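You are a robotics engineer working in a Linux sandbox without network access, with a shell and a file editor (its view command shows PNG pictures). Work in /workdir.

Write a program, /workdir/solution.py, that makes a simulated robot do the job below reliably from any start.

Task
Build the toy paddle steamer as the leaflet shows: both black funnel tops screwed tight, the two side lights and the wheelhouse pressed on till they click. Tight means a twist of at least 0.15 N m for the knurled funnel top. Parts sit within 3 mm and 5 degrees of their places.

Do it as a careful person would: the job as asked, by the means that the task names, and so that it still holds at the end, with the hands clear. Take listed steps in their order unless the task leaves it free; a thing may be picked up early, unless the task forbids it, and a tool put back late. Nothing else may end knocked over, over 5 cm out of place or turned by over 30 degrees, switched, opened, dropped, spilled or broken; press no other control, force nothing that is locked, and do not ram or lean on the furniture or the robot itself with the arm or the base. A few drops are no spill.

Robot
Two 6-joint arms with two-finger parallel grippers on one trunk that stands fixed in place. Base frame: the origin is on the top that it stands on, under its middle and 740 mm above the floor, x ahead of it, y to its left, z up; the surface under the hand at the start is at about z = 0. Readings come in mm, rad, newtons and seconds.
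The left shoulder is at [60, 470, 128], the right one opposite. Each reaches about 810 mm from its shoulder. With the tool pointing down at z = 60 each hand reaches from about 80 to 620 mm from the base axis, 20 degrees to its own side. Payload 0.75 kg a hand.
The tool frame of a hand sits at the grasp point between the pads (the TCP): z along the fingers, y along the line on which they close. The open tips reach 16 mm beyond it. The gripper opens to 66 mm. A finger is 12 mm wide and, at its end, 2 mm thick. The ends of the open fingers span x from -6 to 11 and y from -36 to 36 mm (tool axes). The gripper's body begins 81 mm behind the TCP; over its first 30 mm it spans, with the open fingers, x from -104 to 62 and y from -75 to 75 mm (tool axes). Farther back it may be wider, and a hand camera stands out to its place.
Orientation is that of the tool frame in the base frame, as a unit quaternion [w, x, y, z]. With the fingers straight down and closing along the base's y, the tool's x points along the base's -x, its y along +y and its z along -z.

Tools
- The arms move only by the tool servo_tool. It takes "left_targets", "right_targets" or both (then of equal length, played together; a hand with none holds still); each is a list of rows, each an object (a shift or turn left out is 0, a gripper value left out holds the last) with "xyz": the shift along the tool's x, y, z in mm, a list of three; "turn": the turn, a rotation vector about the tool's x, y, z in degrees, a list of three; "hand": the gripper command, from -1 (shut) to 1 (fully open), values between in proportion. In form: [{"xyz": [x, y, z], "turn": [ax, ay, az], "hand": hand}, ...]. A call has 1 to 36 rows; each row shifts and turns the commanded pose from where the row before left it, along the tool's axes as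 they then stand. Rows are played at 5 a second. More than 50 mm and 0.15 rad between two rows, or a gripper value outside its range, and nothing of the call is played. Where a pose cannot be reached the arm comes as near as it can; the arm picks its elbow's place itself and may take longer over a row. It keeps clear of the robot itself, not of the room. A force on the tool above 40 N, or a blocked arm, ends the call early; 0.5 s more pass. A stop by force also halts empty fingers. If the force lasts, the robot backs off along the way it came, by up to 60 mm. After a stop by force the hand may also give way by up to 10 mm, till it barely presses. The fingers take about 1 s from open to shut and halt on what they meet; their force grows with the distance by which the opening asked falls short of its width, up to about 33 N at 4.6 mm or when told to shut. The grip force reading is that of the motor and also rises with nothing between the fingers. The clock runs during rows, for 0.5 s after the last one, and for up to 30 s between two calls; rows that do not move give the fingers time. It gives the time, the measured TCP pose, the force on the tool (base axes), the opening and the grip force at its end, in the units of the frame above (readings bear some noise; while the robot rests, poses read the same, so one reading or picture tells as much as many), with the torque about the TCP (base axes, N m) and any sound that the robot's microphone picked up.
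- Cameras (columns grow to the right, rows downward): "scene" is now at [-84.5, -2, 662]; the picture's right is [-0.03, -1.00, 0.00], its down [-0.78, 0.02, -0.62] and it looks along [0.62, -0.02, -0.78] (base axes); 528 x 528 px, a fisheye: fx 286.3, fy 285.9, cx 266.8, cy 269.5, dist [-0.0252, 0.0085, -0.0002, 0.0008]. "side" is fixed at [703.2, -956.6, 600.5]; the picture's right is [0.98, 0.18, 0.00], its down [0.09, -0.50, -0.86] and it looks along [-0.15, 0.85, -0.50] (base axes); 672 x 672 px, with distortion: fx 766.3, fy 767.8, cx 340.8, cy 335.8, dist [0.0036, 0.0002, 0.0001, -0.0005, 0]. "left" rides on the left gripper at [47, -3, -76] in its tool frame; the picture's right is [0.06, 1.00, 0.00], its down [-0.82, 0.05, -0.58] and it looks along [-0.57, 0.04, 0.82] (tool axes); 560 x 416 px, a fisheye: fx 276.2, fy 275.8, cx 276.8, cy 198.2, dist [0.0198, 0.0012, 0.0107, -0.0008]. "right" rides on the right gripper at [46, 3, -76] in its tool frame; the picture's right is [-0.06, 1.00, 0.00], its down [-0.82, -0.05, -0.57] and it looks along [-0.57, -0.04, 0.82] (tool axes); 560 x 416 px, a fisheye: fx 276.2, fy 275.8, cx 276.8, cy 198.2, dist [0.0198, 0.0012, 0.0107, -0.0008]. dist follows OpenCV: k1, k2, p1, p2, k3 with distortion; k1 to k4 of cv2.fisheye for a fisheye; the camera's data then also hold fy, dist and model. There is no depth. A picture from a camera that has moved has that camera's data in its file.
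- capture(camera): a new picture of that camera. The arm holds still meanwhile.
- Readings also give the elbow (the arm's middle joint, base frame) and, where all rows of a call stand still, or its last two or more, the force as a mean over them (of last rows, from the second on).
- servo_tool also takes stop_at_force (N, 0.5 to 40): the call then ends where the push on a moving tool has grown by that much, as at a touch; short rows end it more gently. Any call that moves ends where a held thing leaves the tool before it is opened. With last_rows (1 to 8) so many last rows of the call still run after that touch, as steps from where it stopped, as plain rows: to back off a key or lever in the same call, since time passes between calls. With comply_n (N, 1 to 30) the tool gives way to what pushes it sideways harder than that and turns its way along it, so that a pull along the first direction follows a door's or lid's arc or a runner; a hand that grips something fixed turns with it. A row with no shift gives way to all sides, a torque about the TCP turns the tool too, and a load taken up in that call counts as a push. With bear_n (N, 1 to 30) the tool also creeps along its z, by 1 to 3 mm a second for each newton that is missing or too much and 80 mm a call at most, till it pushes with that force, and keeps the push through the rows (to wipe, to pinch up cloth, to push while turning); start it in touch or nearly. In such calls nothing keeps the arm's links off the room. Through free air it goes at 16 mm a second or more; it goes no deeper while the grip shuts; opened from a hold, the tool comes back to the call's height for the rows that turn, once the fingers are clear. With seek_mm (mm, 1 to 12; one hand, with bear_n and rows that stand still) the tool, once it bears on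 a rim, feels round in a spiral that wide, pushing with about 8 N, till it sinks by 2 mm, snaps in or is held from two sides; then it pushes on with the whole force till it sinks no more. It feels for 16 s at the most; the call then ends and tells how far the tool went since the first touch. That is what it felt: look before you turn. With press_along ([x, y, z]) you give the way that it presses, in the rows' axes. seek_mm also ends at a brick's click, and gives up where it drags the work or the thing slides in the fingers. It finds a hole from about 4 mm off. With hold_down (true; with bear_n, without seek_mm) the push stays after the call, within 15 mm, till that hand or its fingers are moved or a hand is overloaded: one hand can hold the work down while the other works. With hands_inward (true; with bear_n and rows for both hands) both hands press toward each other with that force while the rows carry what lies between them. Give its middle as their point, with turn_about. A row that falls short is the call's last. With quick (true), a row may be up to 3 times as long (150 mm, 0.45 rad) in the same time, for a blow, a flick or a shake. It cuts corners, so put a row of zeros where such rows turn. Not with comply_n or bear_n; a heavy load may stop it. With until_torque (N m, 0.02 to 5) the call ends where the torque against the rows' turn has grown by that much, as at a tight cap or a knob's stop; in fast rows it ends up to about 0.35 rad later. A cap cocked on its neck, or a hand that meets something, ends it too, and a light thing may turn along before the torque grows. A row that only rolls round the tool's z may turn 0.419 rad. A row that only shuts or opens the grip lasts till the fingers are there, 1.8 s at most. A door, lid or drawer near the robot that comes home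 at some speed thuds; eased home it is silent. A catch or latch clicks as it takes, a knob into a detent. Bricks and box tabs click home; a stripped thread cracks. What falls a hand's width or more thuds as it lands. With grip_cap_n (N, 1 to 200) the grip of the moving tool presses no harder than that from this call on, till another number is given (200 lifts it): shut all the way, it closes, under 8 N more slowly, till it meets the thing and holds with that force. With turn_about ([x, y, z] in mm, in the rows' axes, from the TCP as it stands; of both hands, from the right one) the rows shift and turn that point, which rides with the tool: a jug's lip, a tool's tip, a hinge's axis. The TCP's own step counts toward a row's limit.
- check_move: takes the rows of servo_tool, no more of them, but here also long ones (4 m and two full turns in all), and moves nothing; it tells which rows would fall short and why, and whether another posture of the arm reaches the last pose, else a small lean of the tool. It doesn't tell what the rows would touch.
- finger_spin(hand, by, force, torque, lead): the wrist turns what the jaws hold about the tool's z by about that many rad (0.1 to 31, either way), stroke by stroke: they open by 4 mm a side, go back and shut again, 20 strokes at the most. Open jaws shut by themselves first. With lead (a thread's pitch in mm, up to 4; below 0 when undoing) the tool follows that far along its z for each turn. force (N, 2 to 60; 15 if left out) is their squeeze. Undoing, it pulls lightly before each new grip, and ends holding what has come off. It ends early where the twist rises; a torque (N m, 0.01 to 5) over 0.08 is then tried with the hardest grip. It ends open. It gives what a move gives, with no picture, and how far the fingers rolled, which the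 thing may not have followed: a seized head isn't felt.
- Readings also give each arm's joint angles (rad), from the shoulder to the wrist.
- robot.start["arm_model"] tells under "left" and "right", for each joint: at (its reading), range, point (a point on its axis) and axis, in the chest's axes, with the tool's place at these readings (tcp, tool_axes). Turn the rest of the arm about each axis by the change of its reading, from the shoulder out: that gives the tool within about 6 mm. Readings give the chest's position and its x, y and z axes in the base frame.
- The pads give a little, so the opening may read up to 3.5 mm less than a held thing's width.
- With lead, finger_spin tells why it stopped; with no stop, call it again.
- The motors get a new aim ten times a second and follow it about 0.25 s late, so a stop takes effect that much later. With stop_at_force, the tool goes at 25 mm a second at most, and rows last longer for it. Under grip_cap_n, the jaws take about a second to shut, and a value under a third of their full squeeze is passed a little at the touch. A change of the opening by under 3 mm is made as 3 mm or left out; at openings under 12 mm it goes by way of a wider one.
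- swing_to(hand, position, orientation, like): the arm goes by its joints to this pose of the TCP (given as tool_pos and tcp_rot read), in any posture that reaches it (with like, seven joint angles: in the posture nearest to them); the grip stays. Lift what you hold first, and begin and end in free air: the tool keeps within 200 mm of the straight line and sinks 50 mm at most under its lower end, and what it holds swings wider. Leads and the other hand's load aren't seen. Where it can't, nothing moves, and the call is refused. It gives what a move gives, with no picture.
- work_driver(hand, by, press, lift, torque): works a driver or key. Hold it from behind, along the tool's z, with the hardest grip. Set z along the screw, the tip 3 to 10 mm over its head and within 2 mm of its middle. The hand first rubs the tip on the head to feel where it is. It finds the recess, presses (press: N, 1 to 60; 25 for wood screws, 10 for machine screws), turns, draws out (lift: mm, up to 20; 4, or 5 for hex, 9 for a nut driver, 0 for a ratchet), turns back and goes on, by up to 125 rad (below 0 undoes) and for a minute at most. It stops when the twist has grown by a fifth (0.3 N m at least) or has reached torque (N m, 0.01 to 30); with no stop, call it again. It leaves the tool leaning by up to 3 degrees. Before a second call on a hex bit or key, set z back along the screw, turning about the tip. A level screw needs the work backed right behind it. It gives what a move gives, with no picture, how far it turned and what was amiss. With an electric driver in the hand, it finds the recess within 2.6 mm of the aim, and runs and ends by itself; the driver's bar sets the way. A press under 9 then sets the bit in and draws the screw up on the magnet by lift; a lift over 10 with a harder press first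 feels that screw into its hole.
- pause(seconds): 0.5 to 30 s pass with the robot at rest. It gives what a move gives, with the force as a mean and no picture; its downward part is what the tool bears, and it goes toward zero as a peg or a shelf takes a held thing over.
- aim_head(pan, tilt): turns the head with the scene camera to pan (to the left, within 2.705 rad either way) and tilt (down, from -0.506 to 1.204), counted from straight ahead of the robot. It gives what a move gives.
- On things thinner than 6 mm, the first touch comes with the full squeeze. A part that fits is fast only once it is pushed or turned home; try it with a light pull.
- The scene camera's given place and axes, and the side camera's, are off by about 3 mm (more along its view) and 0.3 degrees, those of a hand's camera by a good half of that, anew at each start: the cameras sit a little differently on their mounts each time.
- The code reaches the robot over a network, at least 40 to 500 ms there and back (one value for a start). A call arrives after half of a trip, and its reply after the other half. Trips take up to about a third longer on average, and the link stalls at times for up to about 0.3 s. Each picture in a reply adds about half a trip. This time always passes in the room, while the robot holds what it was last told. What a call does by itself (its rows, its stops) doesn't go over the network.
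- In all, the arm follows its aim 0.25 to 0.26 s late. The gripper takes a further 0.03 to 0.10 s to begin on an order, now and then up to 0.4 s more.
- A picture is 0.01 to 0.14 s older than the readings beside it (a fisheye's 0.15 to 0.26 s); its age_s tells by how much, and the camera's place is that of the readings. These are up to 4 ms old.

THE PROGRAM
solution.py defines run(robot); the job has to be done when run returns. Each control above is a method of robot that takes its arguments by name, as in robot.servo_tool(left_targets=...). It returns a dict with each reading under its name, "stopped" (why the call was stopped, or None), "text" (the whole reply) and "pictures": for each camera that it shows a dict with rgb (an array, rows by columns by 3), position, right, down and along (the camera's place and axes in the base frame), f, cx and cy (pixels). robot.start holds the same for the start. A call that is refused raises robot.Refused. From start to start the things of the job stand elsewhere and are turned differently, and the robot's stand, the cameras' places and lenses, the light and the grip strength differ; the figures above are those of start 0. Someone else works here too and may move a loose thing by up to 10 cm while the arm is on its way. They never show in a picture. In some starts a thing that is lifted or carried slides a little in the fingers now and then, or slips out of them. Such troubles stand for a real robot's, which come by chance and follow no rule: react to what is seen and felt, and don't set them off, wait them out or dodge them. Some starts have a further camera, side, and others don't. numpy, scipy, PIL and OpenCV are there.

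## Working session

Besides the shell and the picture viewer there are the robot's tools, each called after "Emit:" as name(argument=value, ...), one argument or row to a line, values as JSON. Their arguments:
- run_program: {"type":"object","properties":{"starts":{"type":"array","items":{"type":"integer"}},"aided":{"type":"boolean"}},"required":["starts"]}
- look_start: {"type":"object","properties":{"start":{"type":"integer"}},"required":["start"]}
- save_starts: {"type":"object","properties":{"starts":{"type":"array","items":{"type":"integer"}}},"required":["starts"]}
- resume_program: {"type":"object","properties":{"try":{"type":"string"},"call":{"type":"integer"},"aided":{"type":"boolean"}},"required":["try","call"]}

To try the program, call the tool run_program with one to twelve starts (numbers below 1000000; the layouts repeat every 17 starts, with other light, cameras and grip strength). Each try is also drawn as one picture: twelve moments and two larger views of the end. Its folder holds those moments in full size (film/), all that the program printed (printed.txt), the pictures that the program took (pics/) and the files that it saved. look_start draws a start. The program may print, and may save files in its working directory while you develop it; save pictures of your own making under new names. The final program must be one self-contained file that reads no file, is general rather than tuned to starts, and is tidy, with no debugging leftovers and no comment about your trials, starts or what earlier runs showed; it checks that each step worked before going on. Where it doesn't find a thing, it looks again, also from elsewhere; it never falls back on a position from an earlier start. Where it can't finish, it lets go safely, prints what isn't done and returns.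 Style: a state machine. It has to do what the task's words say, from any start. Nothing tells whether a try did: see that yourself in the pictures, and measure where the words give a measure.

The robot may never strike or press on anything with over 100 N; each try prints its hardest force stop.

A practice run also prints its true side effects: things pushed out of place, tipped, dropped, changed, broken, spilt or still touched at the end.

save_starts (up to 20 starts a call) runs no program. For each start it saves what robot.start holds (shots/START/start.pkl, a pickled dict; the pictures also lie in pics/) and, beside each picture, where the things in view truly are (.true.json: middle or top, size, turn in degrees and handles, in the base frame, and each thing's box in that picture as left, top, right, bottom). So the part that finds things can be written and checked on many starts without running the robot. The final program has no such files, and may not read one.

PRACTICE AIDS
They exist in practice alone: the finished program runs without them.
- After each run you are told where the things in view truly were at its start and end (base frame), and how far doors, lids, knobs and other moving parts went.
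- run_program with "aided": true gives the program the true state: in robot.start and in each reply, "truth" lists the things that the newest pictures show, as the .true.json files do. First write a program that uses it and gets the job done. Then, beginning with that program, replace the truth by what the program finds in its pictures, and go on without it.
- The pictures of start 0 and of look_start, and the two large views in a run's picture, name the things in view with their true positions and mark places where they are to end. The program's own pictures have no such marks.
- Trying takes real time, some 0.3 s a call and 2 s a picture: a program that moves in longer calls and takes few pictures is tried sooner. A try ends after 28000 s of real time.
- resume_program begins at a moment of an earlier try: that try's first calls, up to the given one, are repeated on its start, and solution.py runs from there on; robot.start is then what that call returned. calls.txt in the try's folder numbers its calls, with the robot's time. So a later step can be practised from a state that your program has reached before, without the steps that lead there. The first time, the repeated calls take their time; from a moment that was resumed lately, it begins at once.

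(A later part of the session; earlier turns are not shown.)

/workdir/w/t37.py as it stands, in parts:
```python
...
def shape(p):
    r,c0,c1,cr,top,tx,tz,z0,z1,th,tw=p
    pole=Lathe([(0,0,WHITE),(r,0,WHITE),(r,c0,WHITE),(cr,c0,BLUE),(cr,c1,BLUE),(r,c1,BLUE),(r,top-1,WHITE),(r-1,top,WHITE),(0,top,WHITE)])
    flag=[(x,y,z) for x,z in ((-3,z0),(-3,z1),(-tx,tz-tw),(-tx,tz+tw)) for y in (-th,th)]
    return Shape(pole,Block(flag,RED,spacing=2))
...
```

View /workdir/w/t.png

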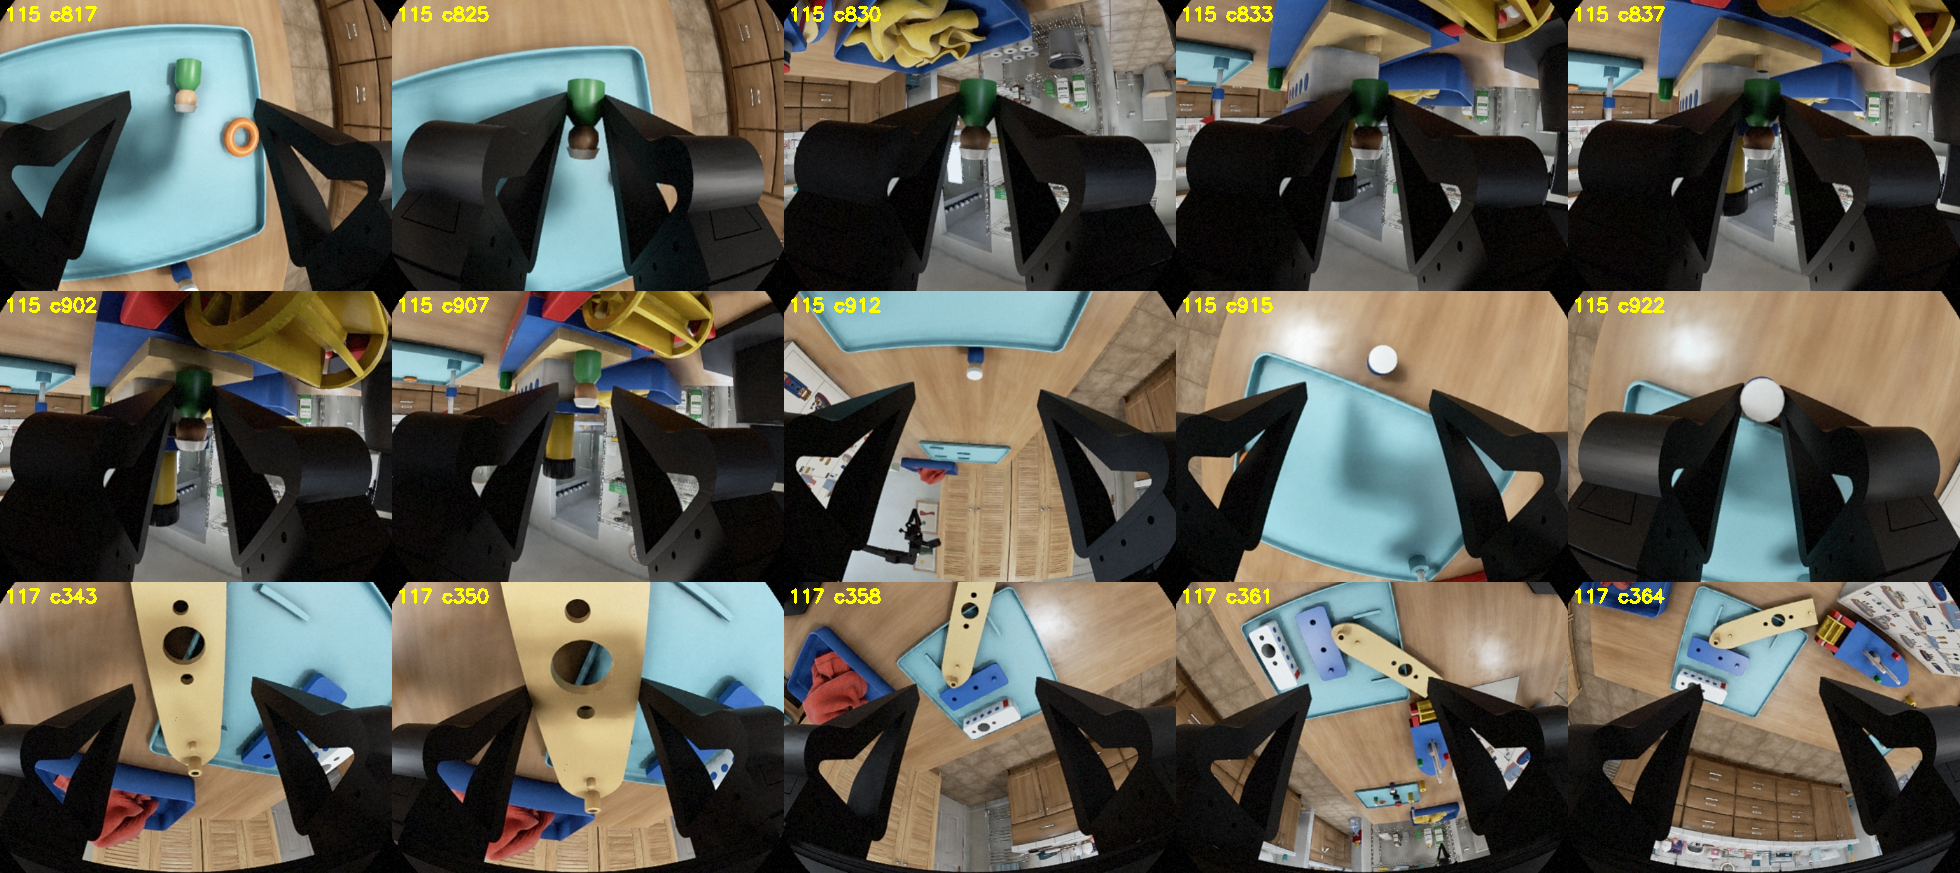

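```bash
cd /workdir/w; for f in x7.py x8.py x9.py; do echo "--- $f"; cat $f; done; for r in 035 036 037 038; do echo "=== $r"; cat ../runs/${r}_start5/printed.txt | cut -c1-200 | head -40; done
```

```text
--- x7.py
def xchoose(self):
    self.todo = [s for s in STEPS if s.part == "green light"]; self.tries = 1
    return self.inspect
xchoose.__name__ = "choose"
Job.choose = xchoose
--- x8.py
def xpeek(self, tag):
    self.drive.call("pause", seconds=0.5); r = self.robot.capture(camera=self.arm.name); r2 = self.drive.call("pause", seconds=0.5)
    tr = {t["name"]: t for t in (r["truth"]["things"] if isinstance(r["truth"], dict) else r["truth"])}
    dlog("PEEK", tag, "tool", self.arm.tool.pose()[:3, 3], "F", DEV["F"][self.arm.name], "Tq", np.array(r2[self.arm.name + "_torque"]) * 100, "w", self.arm.width,
         *[(n[:9], tr[n]["centre"], tr[n]["tilt"], tr[n]["yaw"]) for n in ("green side light", "toy captain") if n in tr])
    DEV["pics"] += 1; cv2.imwrite("p%03d.jpg" % DEV["pics"], r["pictures"][self.arm.name]["rgb"][:, :, ::-1])
def about(v, p): return pose(p) @ pose((0, 0, 0), rot(np.array(v, float))) @ pose(-p)
def xgrip(self, lean=0.6):
    arm, part, drive = self.arm, self.part, self.drive
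    tray = self.world.things["small tray"]
    W = pose(part.pose()[:3, 3], tray.pose()[:3, :3])
    self.carry.grip = inverse(part.pose()) @ W @ pose((0, 0, 8.5)) @ turn(1, -lean) @ DOWN @ pose((-3, 0, -11))
    self.grasp()
    W = pose(part.pose()[:3, 3], tray.pose()[:3, :3])
    part.put(arm.tool, inverse(arm.tool.pose()) @ part.pose(), sigmas((1, 0.4, 1), 0.025)); arm.held = part
    return W
def xtake(self):
    arm, part, drive = self.arm, self.part, self.drive
    W = xgrip(self); T0 = arm.tool.pose(); pivot = apply(W, (0, 0, 6))
    xpeek(self, "gripped")
    for name, axis, angles in (("inward", -W[:3, 0], (0.15, 0.3, 0.42, 0)), ("long", -W[:3, 1], (0.15, 0.3, 0)), ("inward", -W[:3, 0], (0.42, 0))):
        for a in angles:
            drive.slide(raised(about(a * axis, pivot) @ T0, 5), 5, free=False)
            xpeek(self, "%s %.2f" % (name, a))
    return None
xtake.__name__ = "take"
Job.take = xtake
--- x9.py
def xpeek(self, tag):
    self.drive.call("pause", seconds=0.5); r = self.robot.capture(camera=self.arm.name); r2 = self.drive.call("pause", seconds=0.5)
    tr = {t["name"]: t for t in (r["truth"]["things"] if isinstance(r["truth"], dict) else r["truth"])}
    dlog("PEEK", tag, "tool", self.arm.tool.pose()[:3, 3], "F", DEV["F"][self.arm.name], "Tq", np.array(r2[self.arm.name + "_torque"]) * 100, "w", self.arm.width,
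         *[(n[:9], tr[n]["centre"], tr[n]["tilt"], tr[n]["yaw"]) for n in ("green side light", "toy captain") if n in tr])
    DEV["pics"] += 1; cv2.imwrite("p%03d.jpg" % DEV["pics"], r["pictures"][self.arm.name]["rgb"][:, :, ::-1])
def about(v, p): return pose(p) @ pose((0, 0, 0), rot(np.array(v, float))) @ pose(-p)
def xgrip(self, lean=0.6):
    arm, part, drive = self.arm, self.part, self.drive
    tray = self.world.things["small tray"]
    W = pose(part.pose()[:3, 3], tray.pose()[:3, :3])
    self.carry.grip = inverse(part.pose()) @ W @ pose((0, 0, 8.5)) @ turn(1, -lean) @ DOWN @ pose((-3, 0, -11))
    self.grasp()
    W = pose(part.pose()[:3, 3], tray.pose()[:3, :3])
    part.put(arm.tool, inverse(arm.tool.pose()) @ part.pose(), sigmas((1, 0.4, 1), 0.025)); arm.held = part
    return W

def xtake(self):
    arm, part, drive = self.arm, self.part, self.drive
    planned = part.pose() @ self.carry.grip
    for k in range(3):
        self.carry.grip = inverse(pose((0, 0, 0), part.pose()[:3, :3])) @ pose((0, 0, 9), planned[:3, :3]) @ pose((-3, 0, -11))
        try: self.grasp(); break
        except Setback as e: dlog(e)
    W = part.pose()
    part.put(arm.tool, inverse(arm.tool.pose()) @ part.pose(), sigmas((1, 0.4, 1), 0.025)); arm.held = part
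    T0 = arm.tool.pose(); pivot = apply(W, (0, 0, 6))
    xpeek(self, "gripped")
    axis = np.cross(UP, T0[:3, 1]); axis = axis * np.sign(-axis[0])
    for a, z in ((0.15, -4), (0.27, -10)):
        drive.slide(raised(about(a * axis, pivot) @ T0, z), 5, free=False)
        xpeek(self, "diag %.2f" % a)
    for k in range(2):
        drive.call("pause", seconds=30); xpeek(self, "wait")
    drive.slide(T0, 5, free=False); drive.fingers(26); xpeek(self, "free")
    return None
xtake.__name__ = "take"
Job.take = xtake
=== 035
t 79 calls 41 pics 11 real 99 left 1
=== 036
setback 56 take green light the hand does not get to the thing
t 197 calls 131 pics 26 real 241 left 1
=== 037
setback 44 take green light the thing is not where it was
t 86 calls 44 pics 12 real 7 left 1
=== 038
t 174 calls 74 pics 19 real 368 left 1
```

```bash
cd /workdir/w; ls x*.py; grep -l "green light" x*.py; for r in 021 022 023 024; do echo "=== $r"; awk '/^def dev_stop/{n++} n>=2' ../runs/${r}_start22/solution.py | cut -c1-170 | head -45; grep PEEK ../runs/${r}_start22/dev.txt | cut -c1-230 | head -12; done; echo; grep PEEK ../runs/036_start5/dev.txt ../runs/038_start5/dev.txt -h | cut -c1-230
```

```text
x1.py
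x2.py
x3.py
x4.py
x5.py
x6.py
x7.py
x8.py
x9.py
x_flip.py
x_thumb.py
x_thumb2.py
x_thumb3.py
xskip.py
x7.py
=== 021
def dev_stop(job, name):
    if name == "choose" and job.tries >= 5 and job.todo:
        dlog("SKIP", job.step.part); print("skip", job.step.part); job.todo.pop(0); job.tries = job.tows = 0
    return job.setbacks >= 9 or DEV["t"] > 2200
=== 022
=== 023
=== 024
[171 301] PEEK [640.5 101.2  24.1] {'left': array([-0.9,  0.3,  2.9]), 'right': array([16.1, 19.5, 25.9])} 14.9
[174 304] PEEK [640.3 101.1  24.5] {'left': array([ -0.4,  -0.5, -10.1]), 'right': array([ 3.4,  4.3, 25.6])} 14.9
[177 306] PEEK [640.3  99.3  26.2] {'left': array([ 16.3, -10.9,  -8.5]), 'right': array([ 5.2,  4.6, 26.6])} 14.9
[180 309] PEEK [640.3  95.6  30.8] {'left': array([ 21. , -12.8,  -9.6]), 'right': array([ 3.1,  3. , 26.6])} 14.8
[183 311] PEEK [640.1  95.4  36.2] {'left': array([-13.2,   6.8, -14.3]), 'right': array([ 0.3,  0.1, 29.3])} 14.9
[186 314] PEEK [640.5  93.7  36.9] {'left': array([ 21.2, -13. , -16.4]), 'right': array([ 2. ,  1.3, 29.4])} 14.8
[246 437] PEEK [509.2 213.7  20.3] {'left': array([-0.9,  0.9,  8.2]), 'right': array([-5.2, -7.1, 26.3])} 10.8
[249 439] PEEK [509.2 213.4  20.7] {'left': array([-2.4,  2.6, -3.2]), 'right': array([-4.3, -6.4, 25.9])} 10.8
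[252 442] PEEK [511.6 213.   23.1] {'left': array([-2. ,  0.7, -3.8]), 'right': array([-4. , -7. , 26.1])} 10.7
[288 519] PEEK [542.9 184.8  32. ] {'left': array([ 0.9, -0.6, 12.9]), 'right': array([ 4.2,  4.7, 23.3])} 14.9
[291 522] PEEK [541.9 184.4  32.5] {'left': array([-4.7,  1.6, -0.8]), 'right': array([ 2.9,  2. , 24.5])} 14.7
[294 525] PEEK [540.2 183.   33. ] {'left': array([-2. ,  0.1, -3.5]), 'right': array([ 3. ,  3.2, 25.1])} 14.6

[95 161] PEEK gripped tool [641.4 100.   22.9] F [-14.2  10.8   1.9] Tq [ -6.  -9. -13.] w 15.2 ('green sid', [643.0, 97.0, 17.0], 0, 135.0) ('toy capta', [666.0, 177.0, 23.0], 0, 170.0)
[99 164] PEEK inward 0.15 tool [641.8 102.4  29.8] F [12.5 -9.6 -1.3] Tq [75. 10. -2.] w 15.6 ('green sid', [644.0, 98.0, 23.0], 3, 135.0) ('toy capta', [667.0, 178.0, 27.0], 2, 170.0)
[103 168] PEEK inward 0.30 tool [643.5 104.5  35.5] F [12.1 -9.6  1.7] Tq [114.  17.   9.] w 17.6 ('green sid', [646.0, 98.0, 28.0], 4, 136.0) ('toy capta', [668.0, 179.0, 30.0], 3, 171.0)
[107 172] PEEK inward 0.42 tool [644.  106.3  37.2] F [11.9 -8.2  1.3] Tq [118.  11.   0.] w 19.6 ('green sid', [647.0, 98.0, 29.0], 5, 136.0) ('toy capta', [669.0, 179.0, 30.0], 4, 171.0)
[111 176] PEEK inward 0.00 tool [642.1 100.4  27.8] F [-13.1  11.4   0.2] Tq [-26.  -2.   3.] w 15.2 ('green sid', [645.0, 97.0, 17.0], 1, 135.0) ('toy capta', [667.0, 178.0, 23.0], 0, 170.0)
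[115 180] PEEK long 0.15 tool [639.1 100.5  27. ] F [ 14.1 -12.   -4. ] Tq [-5.  4.  3.] w 15.2 ('green sid', [644.0, 97.0, 17.0], 2, 135.0) ('toy capta', [667.0, 178.0, 23.0], 0, 170.0)
[119 184] PEEK long 0.30 tool [637.4  99.7  25.7] F [ 11.  -10.2  -5.2] Tq [ 1. 10. 13.] w 15.2 ('green sid', [645.0, 97.0, 17.0], 2, 135.0) ('toy capta', [668.0, 177.0, 23.0], 0, 170.0)
[123 188] PEEK long 0.00 tool [641.6  99.4  27.7] F [-13.6   9.5   1. ] Tq [  2. -12.  -6.] w 14.8 ('green sid', [644.0, 96.0, 17.0], 1, 135.0) ('toy capta', [667.0, 177.0, 23.0], 0, 170.0)
[127 193] PEEK inward 0.42 tool [643.5 105.7  34.9] F [11.9 -7.9  1.7] Tq [108.  19.   6.] w 19.6 ('green sid', [646.0, 98.0, 26.0], 5, 136.0) ('toy capta', [669.0, 178.0, 29.0], 3, 170.0)
[131 197] PEEK inward 0.00 tool [641.6 100.1  28.4] F [-13.   10.7   0.7] Tq [-27.  -1.   5.] w 14.8 ('green sid', [644.0, 97.0, 17.0], 2, 135.0) ('toy capta', [668.0, 177.0, 23.0], 0, 170.0)
[53 95] PEEK gripped tool [637.5 101.7  19.4] F [ 4.  -3.8  2.1] Tq [15.  8. 14.] w 14.8 ('green sid', [643.0, 97.0, 17.0], 0, 135.0) ('toy capta', [666.0, 178.0, 23.0], 0, 170.0)
[57 99] PEEK diag 0.15 tool [637.7 103.2  20.6] F [ 14.  -10.7   0.1] Tq [84.  4.  8.] w 16.0 ('green sid', [644.0, 97.0, 17.0], 1, 135.0) ('toy capta', [667.0, 178.0, 24.0], 0, 170.0)
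[61 102] PEEK diag 0.27 tool [638.9 103.8  20.6] F [12.3 -8.9  2.8] Tq [120.   5.   3.] w 17.6 ('green sid', [645.0, 97.0, 17.0], 1, 136.0) ('toy capta', [667.0, 178.0, 23.0], 0, 171.0)
[65 135] PEEK wait tool [638.9 104.7  22.1] F [ 2.5 -2.8  0.9] Tq [73. -8. -6.] w 18.0 ('green sid', [645.0, 98.0, 18.0], 2, 136.0) ('toy capta', [667.0, 179.0, 24.0], 0, 171.0)
[69 168] PEEK wait tool [639.2 105.7  22.5] F [ 0.2 -1.1  2. ] Tq [64. -5. -2.] w 18.0 ('green sid', [645.0, 99.0, 19.0], 2, 136.0) ('toy capta', [667.0, 180.0, 24.0], 0, 171.0)
[74 174] PEEK free tool [637.8 101.5  20.5] F [-6.6  4.4  1. ] Tq [10.  1. -1.] w 25.6 ('green sid', [646.0, 100.0, 17.0], 2, 137.0) ('toy capta', [667.0, 181.0, 23.0], 0, 172.0)
```

```bash
cd /workdir; cmp solution.py runs/049_start125/solution.py && echo "same as the run"; grep -n "^SNUG_TWIST" solution.py; cd w; python - <<'EOF'
import cv2,glob,numpy as np
tiles=[]
for s in range(114,126):
    im=cv2.imread(sorted(glob.glob(f'../runs/049_start{s}/film/11_*.png'))[-1]);h,w=im.shape[:2]
    im=cv2.resize(im[int(.3*h):int(.72*h),int(.05*w):int(.68*w)],(600,400),interpolation=cv2.INTER_CUBIC);im=np.uint8(255*(im/255.)**.8)
    cv2.putText(im,str(s),(4,22),0,.8,(0,255,255),2); tiles.append(im)
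cv2.imwrite('t.png',np.vstack([np.hstack(tiles[i:i+3]) for i in range(0,12,3)]))
EOF
```

```text
same as the run
2083:SNUG_TWIST, TIGHT_TWIST = 0.09, 0.22
```

View /workdir/w/t.png

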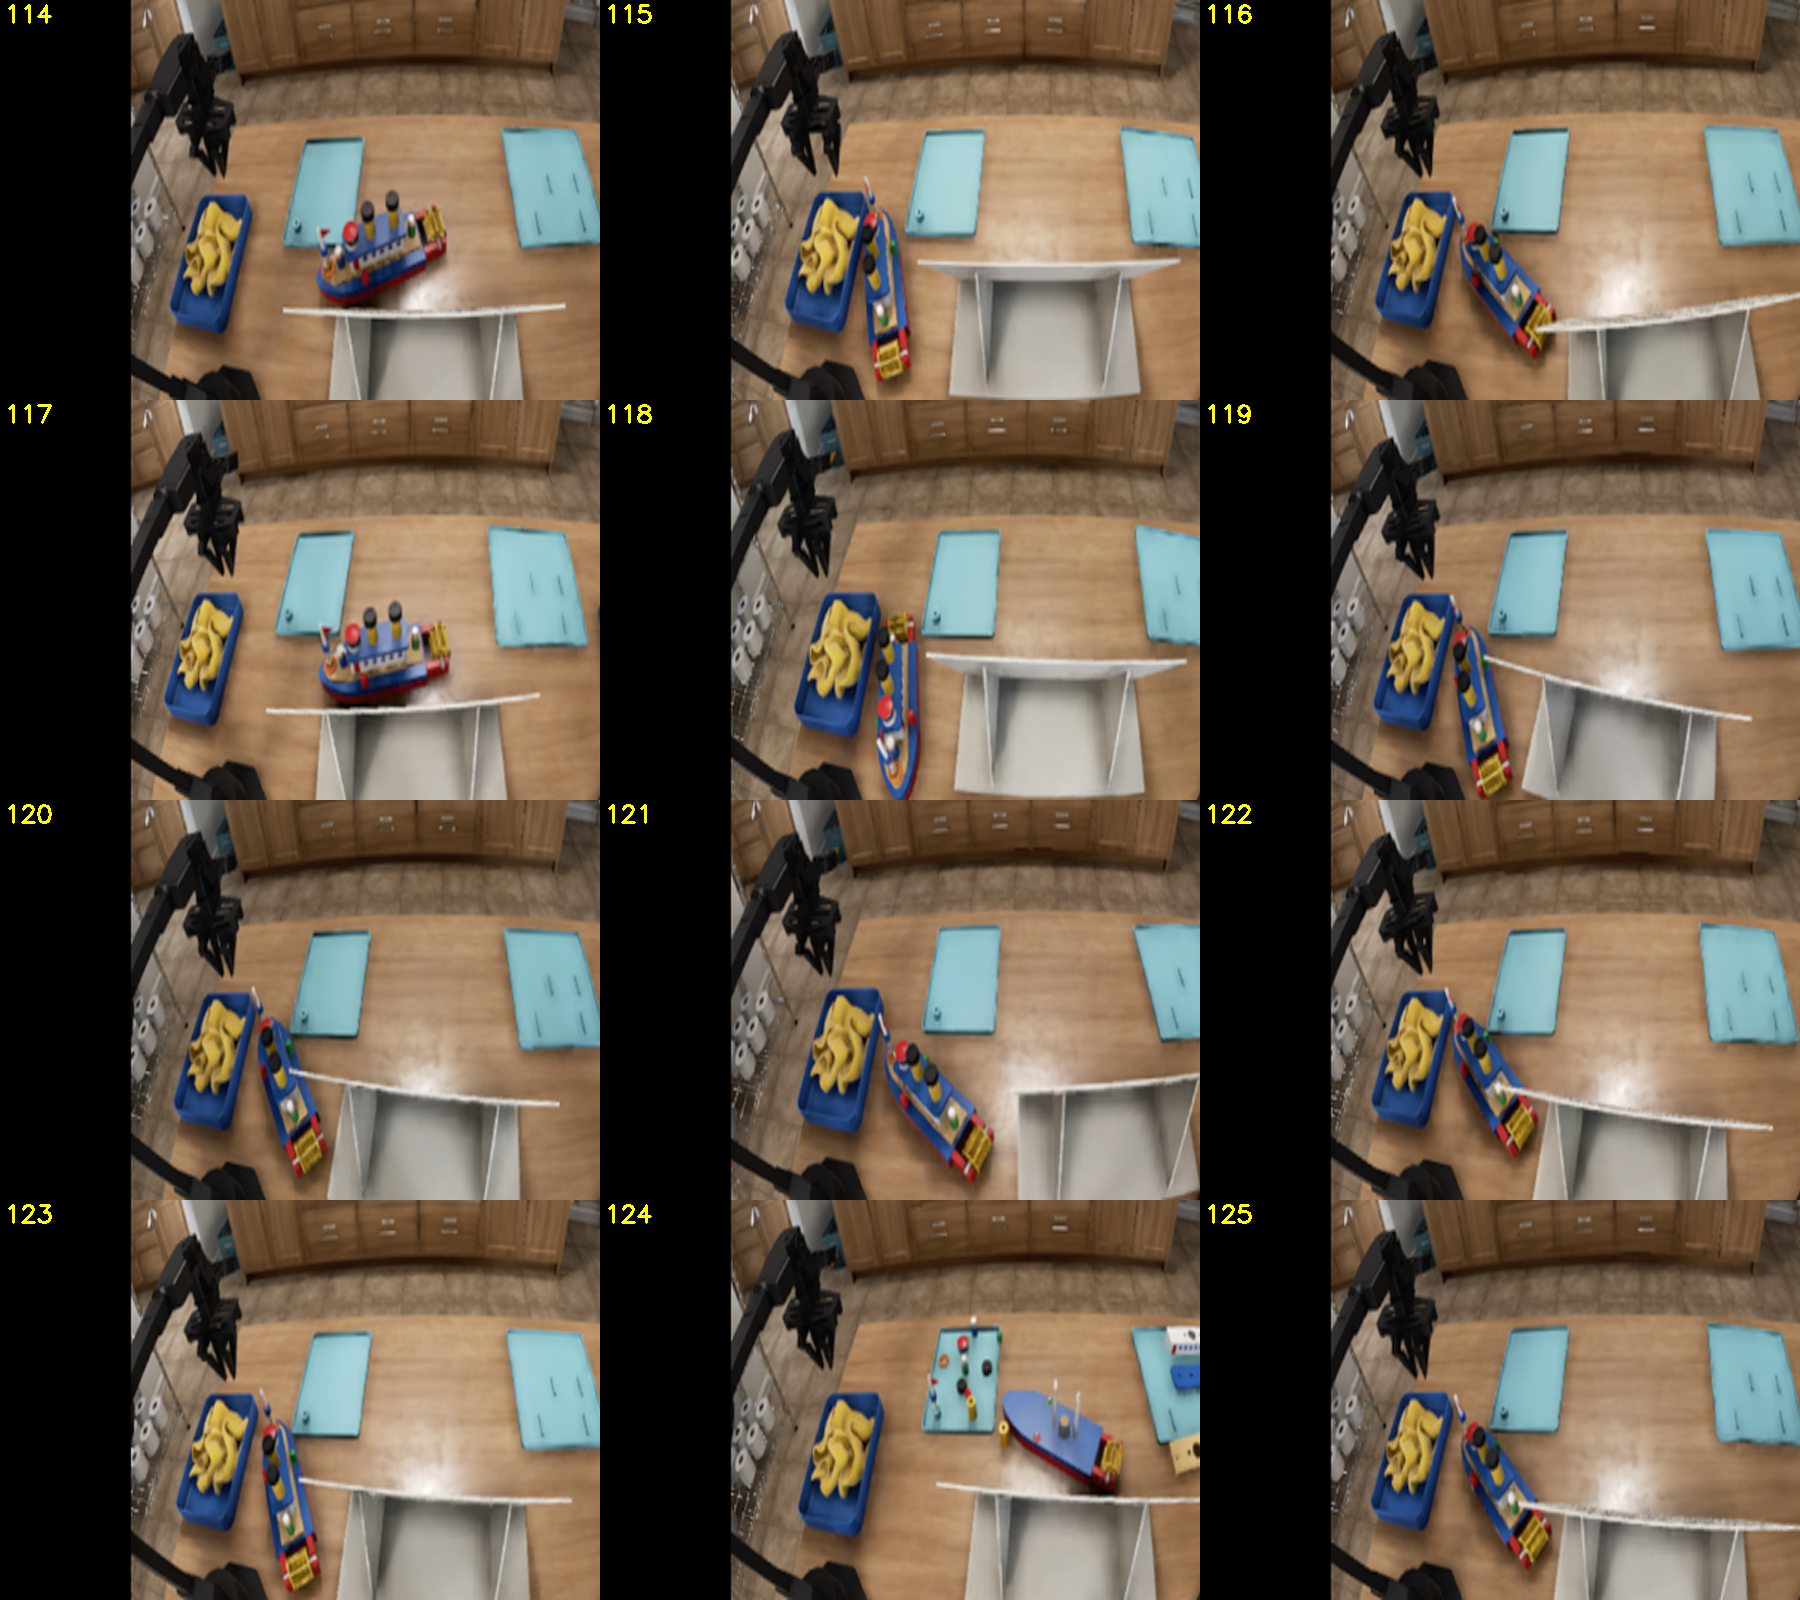

